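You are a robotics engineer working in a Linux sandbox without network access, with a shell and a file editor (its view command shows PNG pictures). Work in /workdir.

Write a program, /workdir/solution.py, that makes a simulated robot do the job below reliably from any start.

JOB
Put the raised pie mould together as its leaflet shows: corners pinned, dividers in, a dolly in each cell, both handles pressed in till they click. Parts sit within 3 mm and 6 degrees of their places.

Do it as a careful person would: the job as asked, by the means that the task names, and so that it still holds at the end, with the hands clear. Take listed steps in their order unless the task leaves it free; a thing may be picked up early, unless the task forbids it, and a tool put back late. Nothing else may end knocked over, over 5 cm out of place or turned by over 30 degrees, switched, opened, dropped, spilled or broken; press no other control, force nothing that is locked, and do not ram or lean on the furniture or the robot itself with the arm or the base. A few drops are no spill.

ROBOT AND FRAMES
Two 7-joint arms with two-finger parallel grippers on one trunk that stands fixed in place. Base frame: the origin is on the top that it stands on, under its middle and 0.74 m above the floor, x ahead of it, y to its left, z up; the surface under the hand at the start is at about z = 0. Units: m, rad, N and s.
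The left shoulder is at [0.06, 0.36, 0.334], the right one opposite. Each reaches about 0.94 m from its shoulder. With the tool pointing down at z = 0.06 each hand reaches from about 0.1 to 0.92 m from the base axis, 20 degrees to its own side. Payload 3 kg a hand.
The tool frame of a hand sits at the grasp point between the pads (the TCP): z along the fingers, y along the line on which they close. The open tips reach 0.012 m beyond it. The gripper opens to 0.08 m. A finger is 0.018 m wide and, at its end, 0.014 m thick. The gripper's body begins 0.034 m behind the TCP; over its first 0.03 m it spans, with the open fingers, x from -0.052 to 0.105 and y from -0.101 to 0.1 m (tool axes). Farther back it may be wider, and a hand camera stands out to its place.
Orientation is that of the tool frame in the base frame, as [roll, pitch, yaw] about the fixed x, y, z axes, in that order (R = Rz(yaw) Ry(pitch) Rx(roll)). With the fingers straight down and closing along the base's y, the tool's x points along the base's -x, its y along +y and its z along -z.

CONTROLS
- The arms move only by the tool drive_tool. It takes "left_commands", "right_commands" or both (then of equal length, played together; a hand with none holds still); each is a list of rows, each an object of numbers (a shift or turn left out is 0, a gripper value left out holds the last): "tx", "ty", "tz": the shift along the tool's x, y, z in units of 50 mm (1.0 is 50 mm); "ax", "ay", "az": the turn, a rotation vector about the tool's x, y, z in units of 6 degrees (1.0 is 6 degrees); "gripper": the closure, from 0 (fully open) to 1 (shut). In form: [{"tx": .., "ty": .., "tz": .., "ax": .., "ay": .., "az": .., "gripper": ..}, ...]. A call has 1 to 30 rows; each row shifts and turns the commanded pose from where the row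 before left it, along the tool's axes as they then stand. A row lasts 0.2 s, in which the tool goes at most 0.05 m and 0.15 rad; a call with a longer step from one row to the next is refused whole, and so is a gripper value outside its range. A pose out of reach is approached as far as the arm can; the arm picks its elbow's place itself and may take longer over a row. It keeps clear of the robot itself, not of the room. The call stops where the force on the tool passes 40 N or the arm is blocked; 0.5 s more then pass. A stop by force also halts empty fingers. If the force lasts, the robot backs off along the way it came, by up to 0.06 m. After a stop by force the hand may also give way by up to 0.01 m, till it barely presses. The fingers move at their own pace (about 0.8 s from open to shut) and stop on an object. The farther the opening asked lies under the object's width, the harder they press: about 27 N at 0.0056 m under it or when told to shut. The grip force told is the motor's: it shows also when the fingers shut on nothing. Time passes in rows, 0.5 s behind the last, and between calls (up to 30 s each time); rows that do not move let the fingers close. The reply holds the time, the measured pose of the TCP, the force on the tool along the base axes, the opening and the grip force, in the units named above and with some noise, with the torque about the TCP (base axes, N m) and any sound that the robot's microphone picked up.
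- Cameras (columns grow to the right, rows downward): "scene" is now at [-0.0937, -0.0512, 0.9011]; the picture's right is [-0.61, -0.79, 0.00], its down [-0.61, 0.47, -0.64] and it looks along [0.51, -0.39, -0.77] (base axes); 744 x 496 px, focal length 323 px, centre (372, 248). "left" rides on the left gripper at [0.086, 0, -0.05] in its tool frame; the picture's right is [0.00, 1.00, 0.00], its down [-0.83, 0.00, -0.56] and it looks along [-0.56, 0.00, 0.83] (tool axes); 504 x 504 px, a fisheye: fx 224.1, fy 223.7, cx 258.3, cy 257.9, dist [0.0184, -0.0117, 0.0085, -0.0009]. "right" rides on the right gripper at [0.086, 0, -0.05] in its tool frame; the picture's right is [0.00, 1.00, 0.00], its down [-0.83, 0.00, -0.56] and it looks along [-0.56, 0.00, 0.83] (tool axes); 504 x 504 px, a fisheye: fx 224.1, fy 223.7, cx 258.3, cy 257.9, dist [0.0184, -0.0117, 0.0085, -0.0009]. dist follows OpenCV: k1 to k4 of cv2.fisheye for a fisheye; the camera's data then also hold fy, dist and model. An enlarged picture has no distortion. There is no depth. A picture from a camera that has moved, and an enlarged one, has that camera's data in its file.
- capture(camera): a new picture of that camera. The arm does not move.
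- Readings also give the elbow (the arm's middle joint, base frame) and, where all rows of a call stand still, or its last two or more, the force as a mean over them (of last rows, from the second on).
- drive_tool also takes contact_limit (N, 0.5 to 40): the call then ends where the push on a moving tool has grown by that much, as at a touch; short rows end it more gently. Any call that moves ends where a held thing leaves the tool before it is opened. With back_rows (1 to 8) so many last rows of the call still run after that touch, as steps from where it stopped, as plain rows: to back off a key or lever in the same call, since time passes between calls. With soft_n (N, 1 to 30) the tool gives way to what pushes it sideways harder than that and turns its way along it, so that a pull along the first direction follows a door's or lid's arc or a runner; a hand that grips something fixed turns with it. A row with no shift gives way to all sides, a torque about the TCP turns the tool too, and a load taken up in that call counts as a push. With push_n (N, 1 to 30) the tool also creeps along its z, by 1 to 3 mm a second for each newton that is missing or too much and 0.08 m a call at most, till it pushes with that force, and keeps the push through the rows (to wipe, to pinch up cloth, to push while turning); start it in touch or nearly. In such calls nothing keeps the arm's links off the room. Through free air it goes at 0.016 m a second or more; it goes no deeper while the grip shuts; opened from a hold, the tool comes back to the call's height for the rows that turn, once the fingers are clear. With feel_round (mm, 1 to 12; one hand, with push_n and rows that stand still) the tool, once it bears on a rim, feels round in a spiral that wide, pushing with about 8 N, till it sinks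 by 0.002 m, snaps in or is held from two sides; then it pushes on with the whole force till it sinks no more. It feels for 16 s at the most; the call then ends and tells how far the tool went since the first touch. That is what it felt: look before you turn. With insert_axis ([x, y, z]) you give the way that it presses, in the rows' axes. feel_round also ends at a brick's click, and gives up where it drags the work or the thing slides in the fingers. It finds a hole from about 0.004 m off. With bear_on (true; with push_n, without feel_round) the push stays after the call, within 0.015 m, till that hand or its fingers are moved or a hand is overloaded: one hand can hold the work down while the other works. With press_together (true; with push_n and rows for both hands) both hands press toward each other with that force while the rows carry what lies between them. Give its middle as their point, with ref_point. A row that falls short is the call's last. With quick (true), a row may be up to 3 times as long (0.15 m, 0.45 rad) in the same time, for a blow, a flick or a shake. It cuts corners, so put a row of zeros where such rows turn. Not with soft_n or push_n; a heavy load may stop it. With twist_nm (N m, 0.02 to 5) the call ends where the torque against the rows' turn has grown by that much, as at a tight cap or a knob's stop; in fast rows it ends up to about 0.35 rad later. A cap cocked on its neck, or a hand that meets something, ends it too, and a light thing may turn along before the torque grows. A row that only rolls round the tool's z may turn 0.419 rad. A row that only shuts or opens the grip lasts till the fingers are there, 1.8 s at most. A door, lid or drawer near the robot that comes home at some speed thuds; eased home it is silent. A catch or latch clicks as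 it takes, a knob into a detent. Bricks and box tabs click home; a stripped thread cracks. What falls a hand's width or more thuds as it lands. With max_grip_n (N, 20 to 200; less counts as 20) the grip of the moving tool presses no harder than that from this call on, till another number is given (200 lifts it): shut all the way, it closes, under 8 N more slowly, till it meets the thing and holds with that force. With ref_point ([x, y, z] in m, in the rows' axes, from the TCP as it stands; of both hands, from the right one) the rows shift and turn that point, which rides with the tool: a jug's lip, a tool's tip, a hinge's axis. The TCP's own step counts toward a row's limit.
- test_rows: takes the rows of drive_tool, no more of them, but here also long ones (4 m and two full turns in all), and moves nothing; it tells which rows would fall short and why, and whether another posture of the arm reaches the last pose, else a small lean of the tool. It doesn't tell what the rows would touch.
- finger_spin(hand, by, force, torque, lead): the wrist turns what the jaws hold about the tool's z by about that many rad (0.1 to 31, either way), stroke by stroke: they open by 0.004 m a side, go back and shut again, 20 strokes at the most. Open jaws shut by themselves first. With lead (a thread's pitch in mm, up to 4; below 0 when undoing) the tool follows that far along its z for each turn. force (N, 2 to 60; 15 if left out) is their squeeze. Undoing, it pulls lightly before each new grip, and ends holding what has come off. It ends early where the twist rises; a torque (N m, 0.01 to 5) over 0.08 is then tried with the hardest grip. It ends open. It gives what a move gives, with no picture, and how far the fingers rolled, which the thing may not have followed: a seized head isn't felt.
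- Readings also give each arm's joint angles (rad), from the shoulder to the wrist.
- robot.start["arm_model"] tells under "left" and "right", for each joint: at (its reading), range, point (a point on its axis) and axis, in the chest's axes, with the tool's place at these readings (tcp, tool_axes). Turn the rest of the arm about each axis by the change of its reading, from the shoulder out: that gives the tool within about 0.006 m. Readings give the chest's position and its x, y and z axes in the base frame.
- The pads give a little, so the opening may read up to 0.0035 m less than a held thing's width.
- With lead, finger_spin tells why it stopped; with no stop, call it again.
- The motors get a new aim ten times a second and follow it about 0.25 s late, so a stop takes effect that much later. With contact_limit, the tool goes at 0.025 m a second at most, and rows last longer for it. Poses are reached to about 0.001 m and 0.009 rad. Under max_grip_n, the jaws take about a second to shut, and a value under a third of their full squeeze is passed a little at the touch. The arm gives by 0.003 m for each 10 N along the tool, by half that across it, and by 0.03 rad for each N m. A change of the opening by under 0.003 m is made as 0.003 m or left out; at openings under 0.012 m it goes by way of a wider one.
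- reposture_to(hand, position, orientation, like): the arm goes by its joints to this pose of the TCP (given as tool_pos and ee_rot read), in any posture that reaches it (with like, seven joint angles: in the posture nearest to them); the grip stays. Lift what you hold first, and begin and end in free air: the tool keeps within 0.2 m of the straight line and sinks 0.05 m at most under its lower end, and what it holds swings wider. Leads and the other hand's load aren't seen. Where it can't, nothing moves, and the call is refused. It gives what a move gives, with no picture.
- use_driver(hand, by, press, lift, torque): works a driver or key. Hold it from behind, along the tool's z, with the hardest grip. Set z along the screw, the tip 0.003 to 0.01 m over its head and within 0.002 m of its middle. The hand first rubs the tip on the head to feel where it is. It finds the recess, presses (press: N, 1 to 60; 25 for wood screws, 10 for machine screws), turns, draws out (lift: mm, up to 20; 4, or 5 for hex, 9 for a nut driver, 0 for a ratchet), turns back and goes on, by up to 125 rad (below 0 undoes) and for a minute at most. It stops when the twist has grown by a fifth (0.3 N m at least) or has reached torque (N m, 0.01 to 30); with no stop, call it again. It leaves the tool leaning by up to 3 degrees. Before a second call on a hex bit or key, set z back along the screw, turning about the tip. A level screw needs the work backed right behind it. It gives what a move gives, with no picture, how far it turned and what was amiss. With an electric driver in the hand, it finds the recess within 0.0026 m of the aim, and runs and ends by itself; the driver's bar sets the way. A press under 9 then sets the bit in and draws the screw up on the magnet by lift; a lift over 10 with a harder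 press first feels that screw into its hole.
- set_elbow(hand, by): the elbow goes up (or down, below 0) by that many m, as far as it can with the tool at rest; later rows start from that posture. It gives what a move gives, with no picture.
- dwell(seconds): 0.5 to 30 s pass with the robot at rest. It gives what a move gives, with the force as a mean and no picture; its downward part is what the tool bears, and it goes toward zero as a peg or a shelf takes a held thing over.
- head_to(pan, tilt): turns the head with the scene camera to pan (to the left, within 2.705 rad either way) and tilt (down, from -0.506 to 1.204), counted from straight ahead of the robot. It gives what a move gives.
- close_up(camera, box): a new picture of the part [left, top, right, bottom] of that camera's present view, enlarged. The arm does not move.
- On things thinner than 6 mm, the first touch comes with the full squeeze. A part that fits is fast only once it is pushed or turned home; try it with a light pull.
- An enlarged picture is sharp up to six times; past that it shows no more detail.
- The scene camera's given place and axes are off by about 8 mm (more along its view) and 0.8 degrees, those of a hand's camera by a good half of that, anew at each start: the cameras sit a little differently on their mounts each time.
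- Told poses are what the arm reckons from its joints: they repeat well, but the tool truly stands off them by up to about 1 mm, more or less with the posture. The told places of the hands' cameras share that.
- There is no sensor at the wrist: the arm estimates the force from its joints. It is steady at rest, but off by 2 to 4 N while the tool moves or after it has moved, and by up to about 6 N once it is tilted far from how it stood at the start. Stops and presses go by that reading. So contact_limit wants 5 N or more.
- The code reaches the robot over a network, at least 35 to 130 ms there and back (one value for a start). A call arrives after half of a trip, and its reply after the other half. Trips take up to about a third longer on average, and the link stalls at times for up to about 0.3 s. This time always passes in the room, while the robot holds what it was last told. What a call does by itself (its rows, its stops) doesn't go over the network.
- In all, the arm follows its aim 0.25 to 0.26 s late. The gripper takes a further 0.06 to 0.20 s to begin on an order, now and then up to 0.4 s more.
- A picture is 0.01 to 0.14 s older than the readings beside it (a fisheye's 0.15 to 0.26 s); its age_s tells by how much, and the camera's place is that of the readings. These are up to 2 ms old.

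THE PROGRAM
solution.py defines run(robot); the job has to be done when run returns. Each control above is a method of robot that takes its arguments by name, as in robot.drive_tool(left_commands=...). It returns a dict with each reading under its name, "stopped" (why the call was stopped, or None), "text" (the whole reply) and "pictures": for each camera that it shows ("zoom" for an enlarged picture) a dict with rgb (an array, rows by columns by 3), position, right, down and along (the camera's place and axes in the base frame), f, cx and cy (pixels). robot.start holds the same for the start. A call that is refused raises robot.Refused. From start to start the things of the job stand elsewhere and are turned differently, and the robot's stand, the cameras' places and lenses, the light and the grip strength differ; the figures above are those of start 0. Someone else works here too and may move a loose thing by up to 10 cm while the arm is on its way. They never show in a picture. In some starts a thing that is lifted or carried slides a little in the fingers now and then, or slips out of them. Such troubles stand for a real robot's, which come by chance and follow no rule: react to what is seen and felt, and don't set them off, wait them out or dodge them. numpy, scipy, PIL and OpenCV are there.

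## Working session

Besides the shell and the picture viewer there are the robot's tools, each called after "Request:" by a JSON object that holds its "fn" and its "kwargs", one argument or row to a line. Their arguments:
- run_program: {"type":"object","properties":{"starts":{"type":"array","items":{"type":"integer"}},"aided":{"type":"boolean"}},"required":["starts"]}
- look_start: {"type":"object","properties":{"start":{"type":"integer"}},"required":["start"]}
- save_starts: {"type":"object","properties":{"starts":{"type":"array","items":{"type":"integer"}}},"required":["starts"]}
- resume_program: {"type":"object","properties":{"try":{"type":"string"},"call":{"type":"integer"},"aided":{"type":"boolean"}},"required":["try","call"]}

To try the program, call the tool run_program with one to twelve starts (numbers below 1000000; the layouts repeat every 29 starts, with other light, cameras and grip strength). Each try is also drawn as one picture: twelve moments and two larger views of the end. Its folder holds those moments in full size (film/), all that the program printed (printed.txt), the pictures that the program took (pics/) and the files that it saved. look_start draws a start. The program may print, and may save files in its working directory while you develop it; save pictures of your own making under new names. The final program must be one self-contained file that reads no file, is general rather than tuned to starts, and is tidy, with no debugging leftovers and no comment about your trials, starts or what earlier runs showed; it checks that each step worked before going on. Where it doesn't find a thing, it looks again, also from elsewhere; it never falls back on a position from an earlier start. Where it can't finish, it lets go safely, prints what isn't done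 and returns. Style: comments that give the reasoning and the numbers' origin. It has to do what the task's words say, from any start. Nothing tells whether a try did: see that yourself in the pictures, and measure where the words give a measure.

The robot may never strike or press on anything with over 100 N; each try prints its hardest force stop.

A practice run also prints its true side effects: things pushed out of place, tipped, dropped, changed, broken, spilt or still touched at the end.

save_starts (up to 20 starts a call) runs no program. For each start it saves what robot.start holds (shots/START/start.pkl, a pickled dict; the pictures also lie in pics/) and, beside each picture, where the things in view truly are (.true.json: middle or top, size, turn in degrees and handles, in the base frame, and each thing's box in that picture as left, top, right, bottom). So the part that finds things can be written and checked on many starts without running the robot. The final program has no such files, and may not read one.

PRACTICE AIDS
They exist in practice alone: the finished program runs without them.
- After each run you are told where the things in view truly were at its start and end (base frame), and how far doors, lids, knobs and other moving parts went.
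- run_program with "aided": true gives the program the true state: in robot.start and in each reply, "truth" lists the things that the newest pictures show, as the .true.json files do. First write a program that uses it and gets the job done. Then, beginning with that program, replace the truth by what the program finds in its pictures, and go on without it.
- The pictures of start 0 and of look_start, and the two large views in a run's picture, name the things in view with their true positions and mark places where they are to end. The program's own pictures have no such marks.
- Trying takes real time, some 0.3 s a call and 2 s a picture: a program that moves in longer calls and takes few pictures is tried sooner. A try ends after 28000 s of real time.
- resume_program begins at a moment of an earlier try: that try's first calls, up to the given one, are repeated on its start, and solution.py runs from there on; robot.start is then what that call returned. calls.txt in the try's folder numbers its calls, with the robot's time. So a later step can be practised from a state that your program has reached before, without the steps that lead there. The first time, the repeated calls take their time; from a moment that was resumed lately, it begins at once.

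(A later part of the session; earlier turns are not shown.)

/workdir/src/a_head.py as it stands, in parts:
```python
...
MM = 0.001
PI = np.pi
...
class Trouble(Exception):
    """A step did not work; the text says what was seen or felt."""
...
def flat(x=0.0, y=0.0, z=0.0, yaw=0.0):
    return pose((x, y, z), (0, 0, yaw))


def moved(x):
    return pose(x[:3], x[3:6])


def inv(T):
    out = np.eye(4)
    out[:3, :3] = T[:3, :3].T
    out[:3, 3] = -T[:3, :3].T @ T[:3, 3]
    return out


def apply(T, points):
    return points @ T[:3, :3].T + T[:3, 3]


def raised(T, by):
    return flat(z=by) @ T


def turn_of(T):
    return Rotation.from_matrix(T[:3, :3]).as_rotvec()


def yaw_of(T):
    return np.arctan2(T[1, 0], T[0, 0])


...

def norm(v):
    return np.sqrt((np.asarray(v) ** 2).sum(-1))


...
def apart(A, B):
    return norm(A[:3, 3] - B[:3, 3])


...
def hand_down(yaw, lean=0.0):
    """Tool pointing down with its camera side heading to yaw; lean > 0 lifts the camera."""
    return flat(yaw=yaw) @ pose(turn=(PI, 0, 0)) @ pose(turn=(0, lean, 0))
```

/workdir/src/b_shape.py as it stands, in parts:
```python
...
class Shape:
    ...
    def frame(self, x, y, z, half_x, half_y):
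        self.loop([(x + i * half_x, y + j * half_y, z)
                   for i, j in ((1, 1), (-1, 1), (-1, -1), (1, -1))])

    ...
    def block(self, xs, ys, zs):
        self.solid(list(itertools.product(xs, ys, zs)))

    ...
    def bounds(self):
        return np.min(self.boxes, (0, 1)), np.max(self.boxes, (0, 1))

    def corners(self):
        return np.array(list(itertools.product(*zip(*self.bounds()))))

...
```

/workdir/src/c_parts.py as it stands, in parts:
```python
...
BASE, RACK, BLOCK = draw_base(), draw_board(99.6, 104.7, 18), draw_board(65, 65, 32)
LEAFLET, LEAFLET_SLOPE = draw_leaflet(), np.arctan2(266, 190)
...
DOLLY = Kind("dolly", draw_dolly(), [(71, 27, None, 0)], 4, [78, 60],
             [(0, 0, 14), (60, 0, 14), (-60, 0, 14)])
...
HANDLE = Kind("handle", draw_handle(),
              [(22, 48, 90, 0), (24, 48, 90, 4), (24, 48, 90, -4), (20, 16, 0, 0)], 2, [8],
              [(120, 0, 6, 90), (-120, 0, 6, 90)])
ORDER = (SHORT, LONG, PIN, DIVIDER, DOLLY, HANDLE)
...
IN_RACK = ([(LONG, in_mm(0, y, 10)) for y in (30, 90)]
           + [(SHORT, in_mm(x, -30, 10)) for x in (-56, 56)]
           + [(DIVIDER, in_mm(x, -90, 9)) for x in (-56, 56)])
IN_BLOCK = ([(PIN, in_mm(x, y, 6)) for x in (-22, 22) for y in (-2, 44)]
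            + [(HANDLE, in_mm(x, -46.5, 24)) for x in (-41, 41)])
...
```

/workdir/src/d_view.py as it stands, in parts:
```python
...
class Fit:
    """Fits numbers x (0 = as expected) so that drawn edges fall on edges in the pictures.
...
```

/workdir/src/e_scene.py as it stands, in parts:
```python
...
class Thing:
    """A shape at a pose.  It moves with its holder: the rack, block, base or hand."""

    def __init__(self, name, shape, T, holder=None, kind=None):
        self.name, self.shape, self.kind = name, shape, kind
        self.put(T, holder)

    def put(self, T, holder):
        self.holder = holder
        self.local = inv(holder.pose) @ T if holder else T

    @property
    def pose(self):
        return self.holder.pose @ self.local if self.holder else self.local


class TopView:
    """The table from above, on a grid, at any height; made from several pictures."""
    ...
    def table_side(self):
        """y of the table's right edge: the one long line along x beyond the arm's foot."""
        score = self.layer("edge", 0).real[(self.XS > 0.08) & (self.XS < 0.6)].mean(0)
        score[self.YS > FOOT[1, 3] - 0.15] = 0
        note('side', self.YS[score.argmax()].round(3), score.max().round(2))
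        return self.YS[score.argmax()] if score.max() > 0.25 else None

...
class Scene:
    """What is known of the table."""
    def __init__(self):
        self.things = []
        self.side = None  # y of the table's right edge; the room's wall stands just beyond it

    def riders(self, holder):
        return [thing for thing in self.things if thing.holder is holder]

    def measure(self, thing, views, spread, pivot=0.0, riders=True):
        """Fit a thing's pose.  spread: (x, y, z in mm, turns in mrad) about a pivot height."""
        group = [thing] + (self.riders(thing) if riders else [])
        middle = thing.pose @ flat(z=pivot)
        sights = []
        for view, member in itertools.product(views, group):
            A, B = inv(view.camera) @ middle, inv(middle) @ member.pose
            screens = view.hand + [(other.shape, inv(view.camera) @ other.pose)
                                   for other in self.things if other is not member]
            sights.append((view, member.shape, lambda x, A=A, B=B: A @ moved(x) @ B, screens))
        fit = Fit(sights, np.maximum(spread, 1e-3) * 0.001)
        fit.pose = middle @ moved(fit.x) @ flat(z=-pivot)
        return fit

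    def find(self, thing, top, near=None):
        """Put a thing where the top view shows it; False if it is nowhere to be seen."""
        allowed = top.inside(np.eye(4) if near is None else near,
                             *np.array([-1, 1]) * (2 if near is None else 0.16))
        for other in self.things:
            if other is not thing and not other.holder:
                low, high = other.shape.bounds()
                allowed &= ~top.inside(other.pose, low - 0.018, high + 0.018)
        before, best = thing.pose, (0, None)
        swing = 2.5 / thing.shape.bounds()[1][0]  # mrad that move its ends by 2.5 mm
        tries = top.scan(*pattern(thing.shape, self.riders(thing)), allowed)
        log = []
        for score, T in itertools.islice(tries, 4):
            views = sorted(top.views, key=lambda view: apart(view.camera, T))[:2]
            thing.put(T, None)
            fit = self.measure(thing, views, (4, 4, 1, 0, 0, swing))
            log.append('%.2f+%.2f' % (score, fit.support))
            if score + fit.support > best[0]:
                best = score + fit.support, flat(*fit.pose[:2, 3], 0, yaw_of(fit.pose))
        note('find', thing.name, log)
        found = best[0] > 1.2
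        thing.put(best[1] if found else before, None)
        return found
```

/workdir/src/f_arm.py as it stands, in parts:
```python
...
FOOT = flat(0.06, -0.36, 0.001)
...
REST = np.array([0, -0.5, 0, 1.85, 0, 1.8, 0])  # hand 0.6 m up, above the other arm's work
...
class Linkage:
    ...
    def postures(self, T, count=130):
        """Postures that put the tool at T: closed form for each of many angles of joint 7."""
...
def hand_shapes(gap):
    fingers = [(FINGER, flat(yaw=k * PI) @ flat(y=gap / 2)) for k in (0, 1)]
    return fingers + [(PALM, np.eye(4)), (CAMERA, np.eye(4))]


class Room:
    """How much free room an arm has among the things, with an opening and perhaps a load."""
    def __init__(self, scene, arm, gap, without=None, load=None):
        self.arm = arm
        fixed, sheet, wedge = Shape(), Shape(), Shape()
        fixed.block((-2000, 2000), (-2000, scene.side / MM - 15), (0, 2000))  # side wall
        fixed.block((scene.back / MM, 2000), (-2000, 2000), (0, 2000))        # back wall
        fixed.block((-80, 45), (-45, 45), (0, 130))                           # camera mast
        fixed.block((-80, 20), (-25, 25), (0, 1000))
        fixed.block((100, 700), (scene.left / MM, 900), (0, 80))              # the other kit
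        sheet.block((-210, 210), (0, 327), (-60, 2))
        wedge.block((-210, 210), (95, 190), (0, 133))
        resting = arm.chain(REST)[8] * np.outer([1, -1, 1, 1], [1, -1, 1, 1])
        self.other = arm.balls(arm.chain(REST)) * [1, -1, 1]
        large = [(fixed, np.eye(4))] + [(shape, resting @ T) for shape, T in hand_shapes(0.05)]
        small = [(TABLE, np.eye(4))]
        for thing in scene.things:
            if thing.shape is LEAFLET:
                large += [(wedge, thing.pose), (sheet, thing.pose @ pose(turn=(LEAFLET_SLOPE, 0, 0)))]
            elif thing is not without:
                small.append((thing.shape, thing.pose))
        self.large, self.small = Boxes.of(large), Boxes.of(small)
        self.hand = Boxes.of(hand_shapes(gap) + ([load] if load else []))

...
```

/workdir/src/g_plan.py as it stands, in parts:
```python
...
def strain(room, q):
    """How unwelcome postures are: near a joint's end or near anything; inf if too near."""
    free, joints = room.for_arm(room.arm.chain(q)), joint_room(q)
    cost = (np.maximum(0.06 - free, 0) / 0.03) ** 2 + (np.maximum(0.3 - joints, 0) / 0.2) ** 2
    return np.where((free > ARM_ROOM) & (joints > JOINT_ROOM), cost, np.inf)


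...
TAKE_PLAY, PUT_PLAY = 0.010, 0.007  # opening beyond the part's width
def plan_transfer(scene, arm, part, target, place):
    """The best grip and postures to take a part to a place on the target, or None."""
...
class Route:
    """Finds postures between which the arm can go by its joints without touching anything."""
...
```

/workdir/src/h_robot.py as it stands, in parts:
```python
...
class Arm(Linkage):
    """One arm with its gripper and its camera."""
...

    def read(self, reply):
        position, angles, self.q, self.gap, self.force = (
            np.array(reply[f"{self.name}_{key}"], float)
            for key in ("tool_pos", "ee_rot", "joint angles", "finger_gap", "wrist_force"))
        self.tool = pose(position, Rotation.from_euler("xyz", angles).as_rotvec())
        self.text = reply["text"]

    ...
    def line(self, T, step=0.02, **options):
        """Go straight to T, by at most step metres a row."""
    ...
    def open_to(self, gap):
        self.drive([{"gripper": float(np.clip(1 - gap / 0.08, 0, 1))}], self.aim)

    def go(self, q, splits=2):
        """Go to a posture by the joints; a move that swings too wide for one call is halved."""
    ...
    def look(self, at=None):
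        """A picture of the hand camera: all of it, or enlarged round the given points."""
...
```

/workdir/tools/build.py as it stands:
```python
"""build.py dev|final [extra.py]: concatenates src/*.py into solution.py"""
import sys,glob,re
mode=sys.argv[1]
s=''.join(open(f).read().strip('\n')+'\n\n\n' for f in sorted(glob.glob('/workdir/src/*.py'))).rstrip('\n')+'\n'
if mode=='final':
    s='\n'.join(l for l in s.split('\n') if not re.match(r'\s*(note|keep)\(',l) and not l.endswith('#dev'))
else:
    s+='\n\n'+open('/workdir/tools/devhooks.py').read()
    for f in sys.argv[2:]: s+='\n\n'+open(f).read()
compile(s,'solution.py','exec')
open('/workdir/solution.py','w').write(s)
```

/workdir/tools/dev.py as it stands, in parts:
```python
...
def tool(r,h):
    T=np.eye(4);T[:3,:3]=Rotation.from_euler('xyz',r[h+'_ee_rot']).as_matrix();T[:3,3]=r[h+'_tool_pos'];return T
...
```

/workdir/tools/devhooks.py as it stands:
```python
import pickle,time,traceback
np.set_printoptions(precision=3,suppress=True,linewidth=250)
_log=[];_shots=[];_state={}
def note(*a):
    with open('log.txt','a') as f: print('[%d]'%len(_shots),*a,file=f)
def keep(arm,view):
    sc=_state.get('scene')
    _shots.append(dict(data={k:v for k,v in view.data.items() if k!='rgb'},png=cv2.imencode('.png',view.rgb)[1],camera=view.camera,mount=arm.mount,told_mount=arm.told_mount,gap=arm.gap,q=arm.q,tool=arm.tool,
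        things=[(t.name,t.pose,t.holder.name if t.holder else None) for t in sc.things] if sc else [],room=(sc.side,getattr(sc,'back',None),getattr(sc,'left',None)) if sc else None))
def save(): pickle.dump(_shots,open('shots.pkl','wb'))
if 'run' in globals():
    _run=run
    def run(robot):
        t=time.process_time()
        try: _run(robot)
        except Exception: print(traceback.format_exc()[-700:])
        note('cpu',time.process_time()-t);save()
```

View /workdir/view/a.png

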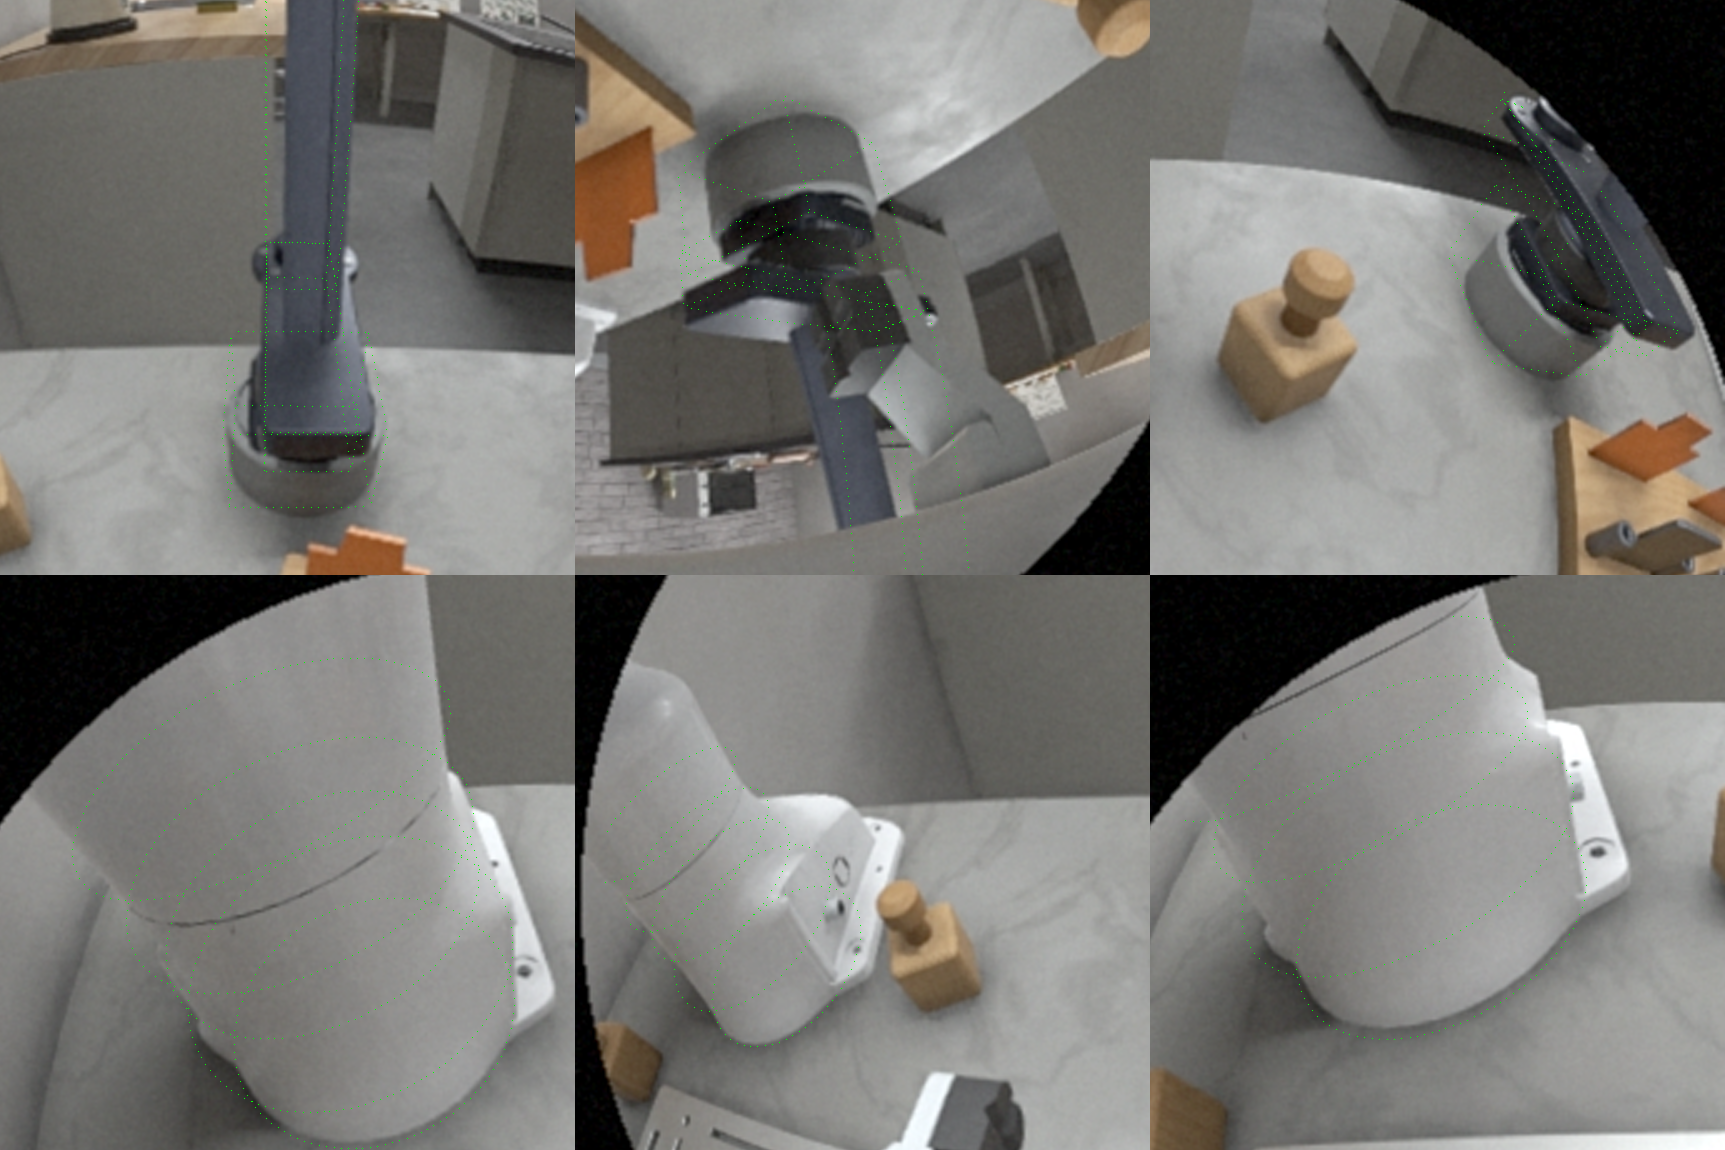

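```bash
cd /workdir && python - <<'EOF'
p='src/f_arm.py';s=open(p).read()
s=s.replace('''        fixed.block((-80, 45), (-45, 45), (0, 130))                           # camera mast
        fixed.block((-80, 20), (-25, 25), (0, 1000))
        fixed.block((100, 700), (scene.left / MM, 900), (0, 80))              # the other kit
''','''        fixed.block((-110, 80), (-28, 28), (0, 102))                          # camera mast
        fixed.block((-120, 0), (-18, 18), (0, 1000))
        fixed.block((100, 700), (scene.left / MM, 900), (0, 50))              # the other kit
''')
open(p,'w').write(s)
p='src/e_scene.py';s=open(p).read()
a=s.index('    def measure(self');b=s.index('    def find(self')
s=s[:a]+'''    def screens(self, view, member):
        """What may hide a thing in a picture."""
        return view.hand + [(other.shape, inv(view.camera) @ other.pose)
                            for other in self.things if other is not member]

    def measure(self, thing, views, spread, pivot=None):
        """Fit a thing's pose.  spread: (x, y, z in mm, turns in mrad) in the pivot's frame."""
        pivot = thing.pose if pivot is None else pivot
        sights = []
        for view, member in itertools.product(views, [thing] + self.riders(thing)):
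            A, B = inv(view.camera) @ pivot, inv(pivot) @ member.pose
            sights.append((view, member.shape, lambda x, A=A, B=B: A @ moved(x) @ B,
                           self.screens(view, member)))
        fit = Fit(sights, np.maximum(spread, 1e-3) * 0.001)
        fit.pose = pivot @ moved(fit.x) @ inv(pivot) @ thing.pose
        note('   fit', thing.name, (fit.x * 1000).round(1), 'sup %.2f n %d' % (fit.support, fit.count))
        return fit

'''+s[b:]
s=s.replace('''        self.side = None  # y of the table's right edge; the room's wall stands just beyond it
''','''        self.side = -1.0  # y of the table's right edge; the room's wall stands just beyond it
        self.back = 1.0   # x of the wall behind the table
        self.left = 0.8   # y from which on the other kit lies
''')
open(p,'w').write(s)
p='src/a_head.py';s=open(p).read()
s=s.replace('''def norm(v):''','''def upright(T, height=0.0):
    """The pose without its tilt; the point at that height on its axis stays put."""
    return flat(*(T @ flat(z=height))[:3, 3], yaw_of(T)) @ flat(z=-height)


def on_table(T):
    return flat(*T[:2, 3], 0, yaw_of(T))


def norm(v):''')
open(p,'w').write(s)
EOF
cat > src/i_job.py <<'EOF'
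# ------------------------------------------------------------------------------- job

# How far a fit may stray: (x, y, z in mm, turns in mrad).
ON_TABLE = (3, 3, 0.7, 3, 3, 20)
IN_SLOT = (1, 1, 0.5, 25, 25, 20)
IN_PLACE = (1.5, 1.5, 2.5, 25, 25, 25)
IN_HAND = (1.5, 0.3, 1, 8, 40, 8)  # tool axes: the pads leave it free only in their own plane


class Job:
    def __init__(self, robot):
        self.arm, self.other_arm = Arm(robot, "right"), Arm(robot, "left")
        self.scene = Scene()
        _state['scene'] = self.scene  #dev
        self.base, self.rack, self.block = (
            Thing(name, shape, np.eye(4))
            for name, shape in (("base", BASE), ("rack", RACK), ("block", BLOCK)))
        self.held = None

    # ---- getting about

    def room(self):
        load = (self.held.shape, self.held.local) if self.held else None
        return Room(self.scene, self.arm, self.arm.gap, self.held, load)

    def travel(self, q):
        for posture in Route(self.room(), self.arm.q, q).find():
            self.arm.go(posture)

    def visit(self, poses):
        """Go to the handiest of some poses of the tool."""
        q = np.vstack([self.arm.postures(T) for T in poses])
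        cost = strain(self.room(), q) + 0.2 * norm(q - self.arm.q) + abs(q[:, 2]) if len(q) else []
        if not np.isfinite(cost).any():
            raise Trouble("the arm cannot get there")
        self.travel(q[cost.argmin()])

    # ---- looking

    def overview(self, y):
        self.visit([flat(0.42, y, 0.34) @ hand_down(PI, 0.3)])
        return self.arm.look()

    def calibrate(self, fingers, views, spread):
        """Fit the camera's place on the hand to pictures of the fingers and of the base."""
        arm, base = self.arm, self.base
        sights = [(fingers, shape, lambda x, T=inv(arm.mount) @ T: inv(moved(x)) @ T, [])
                  for shape, T in hand_shapes(arm.gap)[:2]]
        for view in views:
            sights.append((view, BASE, lambda x, T=inv(view.camera) @ base.pose:
                           inv(moved(x)) @ T @ flat(*x[6:]), self.scene.screens(view, base)))
        fit = Fit(sights, np.r_[spread, 3, 3, 0.7, 10] * 0.001)
        note('calibrate', (fit.x * 1000).round(1), fit.support, (fit.doubt * 1000).round(2))
        arm.mount = arm.mount @ moved(fit.x)
        base.put(on_table(base.pose @ flat(*fit.x[6:])), None)

    def prepare(self):
        arm, scene = self.arm, self.scene
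        q = self.other_arm.q
        self.other_arm.go(np.r_[q[0], -0.3, 0, 2.1, 0, 1.3, q[6]])
        self.other_arm.go(REST)
        arm.open_to(0.04)
        self.visit([flat(0.42, -0.42, 0.34) @ hand_down(PI, 0.3)])
        fingers = arm.look(apply(arm.tool, np.array([(0.01, -0.045, -0.024), (0.01, 0.045, -0.024), (0.01, 0, 0.012)])))
        self.calibrate(fingers, [], (4, 4, 10, 8, 8, 8))
        views = [arm.look(), self.overview(-0.18), self.overview(0.08)]
        top = TopView(views)
        scene.side = top.table_side()
        if scene.side < -0.73:
            top = TopView(views + [self.overview(-0.6)])
        wanted = [(Thing("leaflet", LEAFLET, np.eye(4)), []) for _ in range(2)]
        wanted += [(self.base, []), (self.rack, IN_RACK), (self.block, IN_BLOCK)]
        wanted += [(Thing(DOLLY.name, DOLLY.shape, np.eye(4), None, DOLLY), []) for _ in range(3)]
        for thing, kit in wanted:
            scene.things += [thing] + [Thing(k.name, k.shape, T, thing, k) for k, T in kit]
            if not scene.find(thing, top):
                raise Trouble(f"the {thing.name} is not to be seen")
            note(thing.name, thing.pose[:2, 3], np.degrees(yaw_of(thing.pose)))
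        scene.back = apply(scene.things[0].pose, LEAFLET.corners())[:, 0].max()
        scene.left = apply(self.rack.pose, RACK.corners())[:, 1].max() + 0.02
        views = []
        for yaw in (PI / 2, PI, 1.5 * PI):
            x, y = self.base.pose[:2, 3]
            self.visit([flat(x + dx, y + dy, 0.17) @ hand_down(yaw, 0.3)
                        for dx in (0, 0.05, 0.1) for dy in (-0.05, 0, 0.05)])
            views.append(arm.look(apply(self.base.pose, BASE.corners())))
        self.calibrate(fingers, views, (1, 1, 1, 8, 8, 8))

    def locate(self, thing, view):
        """Measure anew where a thing stands on the table."""
        thing.put(on_table(thing.pose), None)
        fit = self.scene.measure(thing, [view], ON_TABLE)
        if fit.support < 0.3:
            raise Trouble(f"the {thing.name} is not where it was")
        thing.put(fit.pose, None)

    def close_look(self, part, *poses):
        low, high = part.shape.bounds()
        box = np.array(list(itertools.product(*zip(low - [0.03, 0.03, 0], high + [0.03, 0.03, 0]))))
        return self.arm.look(np.vstack([apply(T, box) for T in (part.pose, *poses)]))

    # ---- moving a part

    def guide(self, T, point, close=0.0003, **options):
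        """Go to T and take out what the joints' friction leaves, as seen at a point of the tool."""
        arm = self.arm
        free = arm.line(T, 0.01, **options)
        for _ in range(5):
            miss = apply(T, point) - apply(arm.tool, point)
            note('      miss', (miss * 1000).round(1), (turn_of(inv(T) @ arm.tool) * 1000).round(), arm.force)
            if not free or norm(miss[:2]) < close:
                break
            if norm(miss) > 0.006:
                raise Trouble("the arm fell short")
            free = arm.line(pose(miss) @ arm.aim, **options)
        return free

    def take(self, part, plan):
        arm, scene = self.arm, self.scene
        arm.open_to(plan.width + TAKE_PLAY)
        self.travel(plan.over_part)
        self.locate(part.holder or part, arm.look())
        height = arm.aim[2, 3]
        arm.line(raised(upright(part.pose) @ plan.grip, 0.03))
        view = self.close_look(part)
        self.locate(part.holder or part, view)
        if part.holder:
            part.put(scene.measure(part, [view], IN_SLOT).pose, part.holder)
        grip = upright(part.pose, plan.grip[2, 3]) @ plan.grip
        if not self.guide(grip, np.zeros(3), 0.0007, contact_limit=8):
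            raise Trouble(f"the fingers met something at the {part.name}")
        arm.open_to(0)
        note('   gap', arm.gap, arm.force)
        part.put(part.pose, arm)
        self.held = part
        held = inv(part.local)
        along = held[:3, 3] - plan.grip[:3, 3]
        part.local = inv(pose(along - plan.grip[:3, 1] * (along @ plan.grip[:3, 1])) @ plan.grip)
        if not arm.line(raised(arm.aim, 0.028), 0.005, contact_limit=20):
            raise Trouble(f"the {part.name} is stuck")
        note('   lifted', arm.gap, arm.force)
        arm.line(raised(arm.aim, height - arm.aim[2, 3]))

    def put(self, target, plan):
        arm, scene, part = self.arm, self.scene, self.held
        self.travel(plan.over_place)
        height = arm.aim[2, 3]
        self.locate(target, arm.look())

        def goal(above):
            return raised(target.pose @ plan.place, above) @ inv(part.local)

        arm.line(goal(part.kind.gates[0] + 0.008))
        view = self.close_look(part, target.pose @ plan.place)
        part.put(scene.measure(part, [view], IN_HAND, arm.tool).pose, arm)
        self.locate(target, view)
        for gate in part.kind.gates:
            if not self.guide(goal(gate + 0.002), part.local[:3, 3], contact_limit=8):
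                break
        else:
            arm.line(raised(arm.aim, -gate - 0.0025), contact_limit=8)
        note('   seat', (inv(target.pose @ plan.place) @ part.pose)[:3, 3] * 1000, arm.force)
        if part.kind is HANDLE:
            for _ in range(4):
                arm.line(raised(arm.aim, -0.003), 0.002, contact_limit=30)
                note('   press', (inv(target.pose @ plan.place) @ part.pose)[:3, 3] * 1000, arm.force, [l for l in arm.text.split('\n') if 'lick' in l or 'ound' in l])
                if 'click' in arm.text:
                    break
            arm.line(arm.tool)
        hook(self, part, plan)  #dev
        arm.open_to(plan.width + PUT_PLAY)
        self.held = None
        part.put(target.pose @ plan.place, target)
        arm.line(raised(arm.aim, 0.03), 0.01)
        view = self.close_look(part)
        self.locate(target, view)
        part.put(scene.measure(part, [view], IN_PLACE).pose, target)
        arm.line(raised(arm.aim, height - arm.aim[2, 3]))

    def assemble(self):
        self.prepare()
        for kind in ORDER:
            for place in sorted(kind.places, key=lambda T: -apart(self.base.pose @ T, FOOT)):
                parts = [t for t in self.scene.things if t.kind is kind and t.holder is not self.base]
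                for part in sorted(parts, key=lambda t: -t.pose[1, 3]):
                    plan = plan_transfer(self.scene, self.arm, part, self.base, place)
                    if plan:
                        break
                else:
                    raise Trouble(f"no grip for a {kind.name}")
                note(kind.name, place[:2, 3], 'cost %.1f lean %.2f' % (plan.cost, np.arcsin(plan.grip[2, 0])), plan.over_part.round(1), plan.over_place.round(1))
                self.take(part, plan)
                self.put(self.base, plan)
        self.overview(-0.3)


def run(robot):
    Job(robot).assemble()
EOF
python - <<'EOF'
p='/workdir/src/h_robot.py';s=open(p).read()
s=s.replace('''    def read(self, reply):''','''    @property
    def pose(self):
        """Lets the hand be the holder of a thing."""
        return self.tool

    def read(self, reply):''')
open(p,'w').write(s)
p='/workdir/tools/devhooks.py';s=open(p).read()
s=s.replace("def save()","def hook(*a): pass\ndef save()")
open(p,'w').write(s)
EOF
python tools/build.py dev
```

```text
(no output)
```

Request:
{"fn": "run_program", "kwargs": {
  "starts": [4,28]
}}

```text
start 4: the program ran to its end; ended at 529 s after 434 calls; force stops 1, the hardest at 45 N; side effects: none; picture: runs/010_start4/film.png
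truly, at the start (base frame, m): mould base middle [0.378, -0.201, 0.007], turned -92.0 degrees; long mould wall middle [0.261, 0.079, 0.044], turned -80.0 degrees; short mould wall middle [0.192, 0.124, 0.044], turned -80.0 degrees; copper divider middle [0.133, 0.113, 0.048], turned -80.0 degrees; long mould wall middle [0.32, 0.09, 0.044], turned -80.0 degrees; short mould wall middle [0.212, 0.014, 0.044], turned -80.0 degrees; copper divider middle [0.153, 0.003, 0.048], turned -80.0 degrees; corner pin middle [0.402, -0.405, 0.048], turned -92.0 degrees; corner pin middle [0.4, -0.449, 0.048], turned -92.0 degrees; corner pin middle [0.448, -0.406, 0.048], turned -92.0 degrees; corner pin middle [0.446, -0.449, 0.048], turned -92.0 degrees; pie dolly middle [0.105, -0.142, 0.045], turned -143.0 degrees; pie dolly middle [0.239, -0.141, 0.045], turned 30.0 degrees; pie dolly middle [0.407, -0.535, 0.045], turned 96.0 degrees; mould handle middle [0.358, -0.384, 0.043], turned -2.0 degrees; mould handle middle [0.355, -0.466, 0.043], turned -2.0 degrees
truly, at the end (base frame, m): mould base middle [0.378, -0.201, 0.007], turned -92.0 degrees; long mould wall middle [0.347, -0.2, 0.04], turned 88.0 degrees; short mould wall middle [0.381, -0.111, 0.04], turned 178.0 degrees; copper divider middle [0.379, -0.171, 0.053], turned 178.0 degrees; long mould wall middle [0.411, -0.202, 0.04], turned -92.0 degrees; short mould wall middle [0.376, -0.291, 0.04], turned 179.0 degrees; copper divider middle [0.378, -0.231, 0.053], turned 178.0 degrees; corner pin middle [0.413, -0.112, 0.049], turned -45.0 degrees; corner pin middle [0.407, -0.292, 0.049], turned -70.0 degrees; corner pin middle [0.349, -0.11, 0.049], turned -23.0 degrees; corner pin middle [0.344,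 -0.29, 0.049], turned -92.0 degrees; pie dolly middle [0.377, -0.201, 0.059], turned -90.0 degrees; pie dolly middle [0.381, -0.143, 0.059], turned 87.0 degrees; pie dolly middle [0.377, -0.26, 0.059], turned 89.0 degrees; mould handle middle [0.382, -0.081, 0.025], turned 88.0 degrees; mould handle middle [0.375, -0.32, 0.026], turned -92.0 degrees

start 28: the program ran to its end; ended at 320 s after 243 calls; force stops 0; side effects: mould divider is still touched; picture: runs/010_start28/film.png
truly, at the start (base frame, m): mould base middle [0.411, -0.408, 0.007], turned -76.0 degrees; long mould wall middle [0.298, -0.136, 0.044], turned -90.0 degrees; short mould wall middle [0.237, -0.08, 0.044], turned -90.0 degrees; copper divider middle [0.177, -0.081, 0.048], turned -90.0 degrees; long mould wall middle [0.358, -0.136, 0.044], turned -90.0 degrees; short mould wall middle [0.238, -0.192, 0.044], turned -90.0 degrees; copper divider middle [0.178, -0.193, 0.048], turned -90.0 degrees; corner pin middle [0.421, -0.656, 0.048], turned -73.0 degrees; corner pin middle [0.432, -0.697, 0.048], turned -73.0 degrees; corner pin middle [0.465, -0.641, 0.048], turned -73.0 degrees; corner pin middle [0.477, -0.683, 0.048], turned -73.0 degrees; pie dolly middle [0.255, -0.687, 0.045], turned 104.0 degrees; pie dolly middle [0.249, -0.363, 0.045], turned 105.0 degrees; mould handle middle [0.372, -0.65, 0.043], turned 17.0 degrees; mould handle middle [0.396, -0.728, 0.043], turned 17.0 degrees; pie mould leaflet middle [0.625, -0.453, 0.133], turned -89.0 degrees
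truly, at the end (base frame, m): mould base middle [0.411, -0.408, 0.007], turned -76.0 degrees; long mould wall middle [0.442, -0.401, 0.048], turned -76.0 degrees; short mould wall middle [0.432, -0.495, 0.04], turned -166.0 degrees; copper divider middle [0.417, -0.437, 0.053], turned -166.0 degrees; long mould wall middle [0.38, -0.416, 0.04], turned 104.0 degrees; short mould wall middle [0.388, -0.321, 0.04], turned -166.0 degrees; copper divider middle [0.177, -0.192, 0.048], turned -90.0 degrees; corner pin middle [0.402, -0.503, 0.049], turned -121.0 degrees; corner pin middle [0.358, -0.329, 0.049], turned -98.0 degrees; corner pin middle [0.419, -0.314, 0.057], turned -5.0 degrees; pie dolly middle [0.255, -0.687, 0.045], turned 104.0 degrees; pie dolly middle [0.119, -0.562, 0.045], turned 40.0 degrees; pie dolly middle [0.249, -0.363, 0.045], turned 105.0 degrees; mould handle middle [0.372, -0.65, 0.043], turned 17.0 degrees; mould handle middle [0.396, -0.728, 0.043], turned 17.0 degrees; mould wall stand middle [0.267, -0.136, 0.009], turned -90.0 degrees
Traceback (most recent call last):
  File "solution.py", line 1367, in run
    try: _run(robot)
         ~~~~^^^^^^^
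  File "solution.py", line 1349, in run
    Job(robot).assemble()
    ~~~~~~~~~~~~~~~~~~~^^
  File "solution.py", line 1343, in assemble
    self.take(part, plan)
    ~~~~~~~~~^^^^^^^^^^^^
  File "solution.py", line 1282, in take
    raise Trouble(f"the fingers met something at the {part.name}")
<run_path>.Trouble: the fingers met something at the divider
```

```bash
cd /workdir; cat runs/010_start4/log.txt | cut -c1-170 | grep -v "fit leaflet" | head -150
```

```text
[0] route 0
[1] calibrate [-3.8 -1.8  0.3  9.   3.4  3.3  0.   0.   0.   0. ] 0.8316447765807865 [ 0.52  0.28  0.2   3.37  4.4   2.44  3.    3.    0.7  10.  ]
[2] route 0
[3] route 0
[4] side -0.58 0.71
[4] find leaflet ['0.94+0.82', '0.77+0.83', '0.60+0.56', '0.49+0.45']
[4] leaflet [ 0.516 -0.27 ] -88.66464097316666
[4] find leaflet ['0.77+0.82', '0.60+0.55', '0.49+0.66', '0.46+0.65']
[4] leaflet [0.521 0.582] -89.64684913657756
[4]    fit base [-0.4 -1.4  0.4 -0.   0.   0.2] sup 0.93 n 551
[4]    fit base [-3.8 -1.4  0.7  0.   0.   5.6] sup 0.68 n 532
[4]    fit base [ 0.6  0.9  1.  -0.   0.  -0.1] sup 0.69 n 558
[4]    fit base [ 1.7  0.1 -0.1  0.   0.  -3.7] sup 0.67 n 562
[4] find base ['0.97+0.93', '0.60+0.68', '0.58+0.69', '0.55+0.67']
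[4] base [ 0.373 -0.202] -91.84437501000737
[4]    fit rack [ 0.3 -3.1  0.9 -0.   0.  -9.3] sup 0.81 n 1130
[4]    fit rack [ -0.4 -11.1  -1.1   0.   -0.  -26.9] sup 0.47 n 1029
[4]    fit rack [-6.  -0.8 -1.7 -0.   0.  89.7] sup 0.63 n 1085
[4]    fit rack [-0.  -7.5 -0.6  0.  -0.  32.5] sup 0.61 n 1069
[4] find rack ['0.94+0.81', '0.75+0.47', '0.64+0.63', '0.62+0.61']
[4] rack [0.227 0.073] -79.78467873021445
[4]    fit block [  0.5  -2.5  -0.8  -0.   -0.  -19.6] sup 0.86 n 429
[4]    fit block [ 1.8 -0.6 -0.7  0.   0.  28. ] sup 0.54 n 410
[4]    fit block [ 5.  -1.6 -0.   0.   0.  37.7] sup 0.61 n 437
[4]    fit block [-2.6 -1.9 -1.2 -0.  -0.  -5.6] sup 0.48 n 426
[4] find block ['0.98+0.86', '0.79+0.54', '0.69+0.61', '0.62+0.48']
[4] block [ 0.399 -0.427] -91.834267681817
[4]    fit dolly [-3.8 -1.  -1.  -0.   0.  92. ] sup 0.83 n 140
[4]    fit dolly [ -1.4   1.3   0.5   0.    0.  -74.2] sup 0.80 n 156
[4]    fit dolly [ -1.7  -0.3   1.   -0.    0.  -33.9] sup 0.82 n 143
[4]    fit dolly [ -7.2   1.6   0.3   0.    0.  -41.9] sup 0.59 n 142
[4] find dolly ['0.75+0.83', '0.69+0.80', '0.65+0.82', '0.47+0.59']
[4] dolly [ 0.402 -0.536] 94.6530365430928
[4]    fit dolly [ -1.4   1.2   0.5   0.    0.  -79. ] sup 0.79 n 155
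[4]    fit dolly [ -1.7  -0.6   1.2  -0.    0.  -60. ] sup 0.82 n 144
[4]    fit dolly [ -7.3   1.7   0.3  -0.   -0.  -42.2] sup 0.59 n 139
[4]    fit dolly [ -3.8   2.2  -0.5   0.   -0.  -76.7] sup 0.64 n 139
[4] find dolly ['0.69+0.79', '0.65+0.82', '0.47+0.59', '0.42+0.64']
[4] dolly [ 0.234 -0.142] 32.71304989671489
[4]    fit dolly [ -1.9  -0.2   0.9  -0.    0.  -38.6] sup 0.81 n 143
[4]    fit dolly [ -7.    2.4  -0.   -0.   -0.  -81.8] sup 0.60 n 134
[4]    fit dolly [ -4.3   2.   -0.8  -0.   -0.  -54.3] sup 0.67 n 143
[4]    fit dolly [  1.6  -8.4  -0.7  -0.   -0.  -53.7] sup 0.60 n 74
[4] find dolly ['0.65+0.81', '0.47+0.60', '0.42+0.67', '0.41+0.60']
[4] dolly [ 0.1   -0.143] 35.03068391983602
[4] route 0
[5] route 0
[6] route 0
[7] calibrate [ -0.3  -1.1   0.8 -15.1   1.6  -3.   -0.6   5.7  -0.1   1.2] 0.915302535469106 [0.06 0.07 0.07 0.31 0.29 0.51 0.03 0.02 0.07 0.62]
[7] short wall [-0.09  0.  ] cost 0.4 lean 0.20 [ 0.3  0.3  1.   2.2 -0.4  1.  -0.1] [ 0.1 -0.1  0.5  2.6  0.2  0.8  0.5]
[7] route 0
[8]    fit rack [ 0.5  5.6 -1.4 -2.4  0.8  2.3] sup 0.83 n 984
[9]    fit rack [-0.9 -0.9 -0.1  0.9 -0.6  2.9] sup 0.76 n 1147
[9]    fit short wall [ 0.2  0.2 -0.1  1.6 -5.6 -1.5] sup 0.86 n 317
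[9]       miss [ 0.2  0.2 -0. ] [ 4. -1. -2.] [-1.3 -0.2 -0.4]
[9]    gap 0.004 [-1.1 -0.1 -0.3]
[9]    lifted 0.004 [-1.4 -0.5 -1.4]
[9] route 1
[9] off posture [ 0.089  0.006 -0.09  -0.001 -0.02  -0.     0.013]
[10]    fit base [-0.  -0.5 -0.2  0.8 -0.7  5.6] sup 0.88 n 399
[11]    fit short wall [ 0.3 -0.3  0.7 -1.3 -2.1 -8.4] sup 0.88 n 226
[11]    fit base [ 0.2  1.3  0.1 -1.2  1.9 -1.7] sup 0.93 n 511
[11]       miss [-0.8  0.7  0.4] [ 2. -4.  1.] [-0.6  0.3  0.3]
[11]       miss [ 0.8 -0.8 -0.8] [ 3. -4.  0.] [0.  0.7 0.1]
[11]       miss [-0.1  0.5  0.9] [ 2. -4.  1.] [-0.1  1.1  0.4]
[11]       miss [-0.2 -0.6  0.1] [ 3. -4. -1.] [-0.1  0.6  0.2]
[11]       miss [-0.   0.6  0.2] [ 2. -2.  1.] [-0.4  0.9  0.4]
[11]    seat [ 0.674 -0.536 -0.021] [0.7 0.8 1.2]
[12]    fit base [-0.4 -0.7 -0.6  4.4 -1.3 -1.1] sup 0.88 n 882
[12]    fit short wall [  0.6  -0.3  -0.2  -1.9 -13.6  -2. ] sup 0.81 n 306
[12] short wall [0.09 0.  ] cost 1.1 lean 0.20 [-0.6  0.5  1.8  2.5 -0.7  1.  -0. ] [-0.9 -0.7  1.2  2.8  0.8  1.1 -0.4]
[12] route 5
[13]    fit rack [ 1.2 -0.  -1.6  1.7 -2.1 -8.3] sup 0.83 n 750
[14]    fit rack [-1.  -0.5 -0.9 -0.2  0.4  5.7] sup 0.76 n 1358
[14]    fit short wall [ 0.4  0.4 -0.   2.4 -1.9  5.6] sup 0.86 n 320
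[14]       miss [-0.2  0.1  0.5] [ 2.  2. -0.] [-1.7 -0.4 -0.7]
[14]    gap 0.004 [-1.4 -0.7 -0.5]
[14]    lifted 0.004 [-0.5  0.1 -1.2]
[14] route 6
[14] refused it found no way there; nothing moved [-0.578  0.452  1.782  2.539 -0.648  1.014 -0.054] [-1.171 -0.182  1.256  2.292 -0.044  0.873 -0.247]
[15]    fit base [ 0.3 -1.1  0.2  2.8  0.6 -1. ] sup 0.88 n 450
[16]    fit short wall [-0.4 -0.2 -0.5 -1.5  4.3 -7.2] sup 0.89 n 223
[16]    fit base [-0.5  0.3  0.8 -2.1 -2.4 -0.8] sup 0.96 n 544
[16]       miss [-0.1  0.  -0.6] [-0.  1.  2.] [-0.4 -0.1  0.3]
[16]    seat [ 0.121  0.015 -0.332] [-0.4 -0.1  0.1]
[17]    fit base [ 0.1 -0.  -0.1  0.6 -2.3 -0.8] sup 0.92 n 922
[17]    fit short wall [  0.2  -0.1  -0.7  -2.  -10.   -0.8] sup 0.85 n 307
[17] long wall [0.    0.032] cost 0.4 lean 0.20 [ 0.4  0.3  0.7  2.2 -0.4  1.  -0.4] [ 0.3 -0.2  0.2  2.7 -0.2  0.7 -0.9]
[17] route 0
[18]    fit rack [ 1.4  0.7 -0.5 -5.7 -0.3  2.7] sup 0.82 n 686
[19]    fit rack [-0.9  0.1 -0.2 -0.  -0.6 -0.7] sup 0.83 n 901
[19]    fit long wall [  0.5  -0.5   1.1  -7.5 -13.6  -0.6] sup 0.88 n 368
[19]       miss [0.6 0.1 0.5] [1. 2. 2.] [-1.9  0.8 -1. ]
[19]    gap 0.004 [-1.6  1.2 -0.5]
[19]    lifted 0.004 [-1.5  0.5 -2.5]
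[19] route 0
[20]    fit base [ 0.7  0.5 -0.7 -1.1 -0.7  1.1] sup 0.91 n 379
[21]    fit long wall [  0.4  -0.2  -1.   -7.9 -18.9  -3.3] sup 0.89 n 361
[21]    fit base [-0.4  0.1  0.   1.2 -2.1  1.2] sup 0.88 n 466
[21]       miss [ 0.1 -0.1 -0.6] [-2. -3.  1.] [-2.  -1.1 -2.2]
[21]       miss [ 0.5  0.1 -0.2] [-2. -3.  1.] [-1.  -1.  -2.2]
[21]       miss [ 0.4 -0.  -0.3] [-2. -5.  1.] [-1.  -0.9 -2. ]
[21]       miss [-0.1 -0.1  0.1] [-7. -5.  2.] [-1.8 -0.3 -1.9]
[21] STOP stopped in row 1 (right hand): the force on the tool changed by as much as was asked; the  [-2.1 -0.1 -0.8]
[21]    seat [-1.002  0.18   2.012] [-2.1 -0.1 -0.8]
[22]    fit base [ 0.   0.  -0.4  1.7 -3.9 -0.6] sup 0.87 n 990
[22]    fit long wall [ 0.1  0.6 -0.3  8.5  0.3 -0.2] sup 0.86 n 352
[22] long wall [ 0.    -0.032] cost 1.4 lean 0.20 [-0.5  0.7  1.5  2.5 -0.9  0.7 -3.2] [-0.5 -0.8  1.2  2.8  0.7  0.9 -1.5]
[22] route 9
[22] off posture [ 0.178  0.002 -0.186 -0.008 -0.058  0.007  0.053]
[23]    fit rack [-0.2 -0.3 -0.8  0.7  0.8 -4.4] sup 0.81 n 527
[24]    fit rack [-0.2 -0.3 -0.9 -1.4 -2.5  4.3] sup 0.85 n 780
[24]    fit long wall [  0.8   0.3  -0.6   4.1 -12.8  -2.7] sup 0.91 n 369
[24]       miss [ 0.   0.7 -0.2] [1. 2. 2.] [-0.7  0.   0.9]
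[24]       miss [-0.4 -0.2  0.1] [1. 2. 2.] [-0.6 -0.2  1. ]
[24]    gap 0.004 [-0.6  0.   1.5]
[24]    lifted 0.004 [-0.6  0.6 -0.9]
[24] route 15
[25]    fit base [-0.2  0.3 -1.1 -0.6  1.4  1.3] sup 0.85 n 444
[26]    fit long wall [ -0.2   0.1  -1.4  -6.8 -10.7  -5.1] sup 0.91 n 342
[26]    fit base [ 0.2 -0.2 -0.8  0.3 -1.  -1.9] sup 0.85 n 667
[26]       miss [ 0.1 -0.3 -0.2] [ 3. -5. -4.] [-1.8 -0.6 -1.4]
[26]       miss [-0.  -0.3 -0.3] [ 3. -5. -4.] [-1.9 -0.7 -1.5]
[26]       miss [-0.5  1.1  0.4] [ 3. -5. -4.] [-2.1 -0.2 -1.7]
[26]       miss [ 0.4 -0.4 -0.4] [ 3. -5. -4.] [-1.9 -0.6 -1.7]
[26]       miss [-0.7 -0.   0.1] [ 3. -5. -4.] [-1.7 -0.7 -1.7]
[26]       miss [ 0.1 -0.7 -0.8] [ 3. -5. -4.] [-1.8 -0.4 -2.6]
[26]       miss [-0.4  0.7 -0.1] [ 3. -5. -4.] [-1.6  0.5 -2. ]
[26]       miss [-0.4  0.8  0. ] [ 3. -5. -4.] [-1.6  0.2 -2.2]
[26]       miss [ 0.4 -0.6  0.3] [ 3. -5. -4.] [-1.1 -0.7 -2.3]
[26]       miss [-0.6  0.1 -0.3] [ 3. -4. -2.] [-1.5 -0.6 -2.1]
[26] STOP stopped in row 1 (right hand): the force on the tool changed by as much as was asked; the  [-0.9 -0.4 -1.6]
[26]    seat [0.775 0.825 0.881] [-0.9 -0.4 -1.6]
[27]    fit base [-0.2 -0.4 -0.7 -1.6 -1.5  1.5] sup 0.85 n 1219
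[27]    fit long wall [-0.1  0.5  0.   7.1  2.9  0.9] sup 0.92 n 368
[27] pin [-0.09   0.032] cost 0.9 lean 0.20 [-1.4 -0.9  1.2  2.7  1.   1.3 -0.1] [-0.8 -0.3  1.4  2.5  0.5  1.   0.2]
[27] route 3
[28]    fit block [-0.7  4.4 -0.4  1.4 -1.5  7.2] sup 0.81 n 375
[29]    fit block [ 0.6  1.3  0.3 -0.6 -1.2  6.7] sup 0.68 n 952
[29]    fit pin [-0.2  0.2 -0.2 11.  26.4 -0.8] sup 0.85 n 164
[29]       miss [-0.3  0.3  0. ] [-1.  1. -2.] [-0.9  0.4  0.7]
[29]    gap 0.0125 [-1.   0.5  0.8]
[29]    lifted 0.0125 [-0.8  0.6  1.4]
[29] route 0
[30]    fit base [ 0.5  0.2  0.1 -0.5 -3.7  3.7] sup 0.84 n 693
[31]    fit pin [ -0.1  -0.2   1.  -25.6  26.9  -4.9] sup 0.86 n 132
[31]    fit base [-0.6  0.4  0.6  8.  -2.5 -2.6] sup 0.84 n 862
[31]       miss [ 0.2  0.3 -0.4] [ 3.  1. -2.] [-0.7  0.4  0.2]
[31]       miss [-0.   0.8 -0.3] [ 3.  1. -2.] [-0.5  0.   0.2]
[31]       miss [-0.2 -0.4  0.7] [ 3.  1. -2.] [-0.1  0.3  0.2]
```

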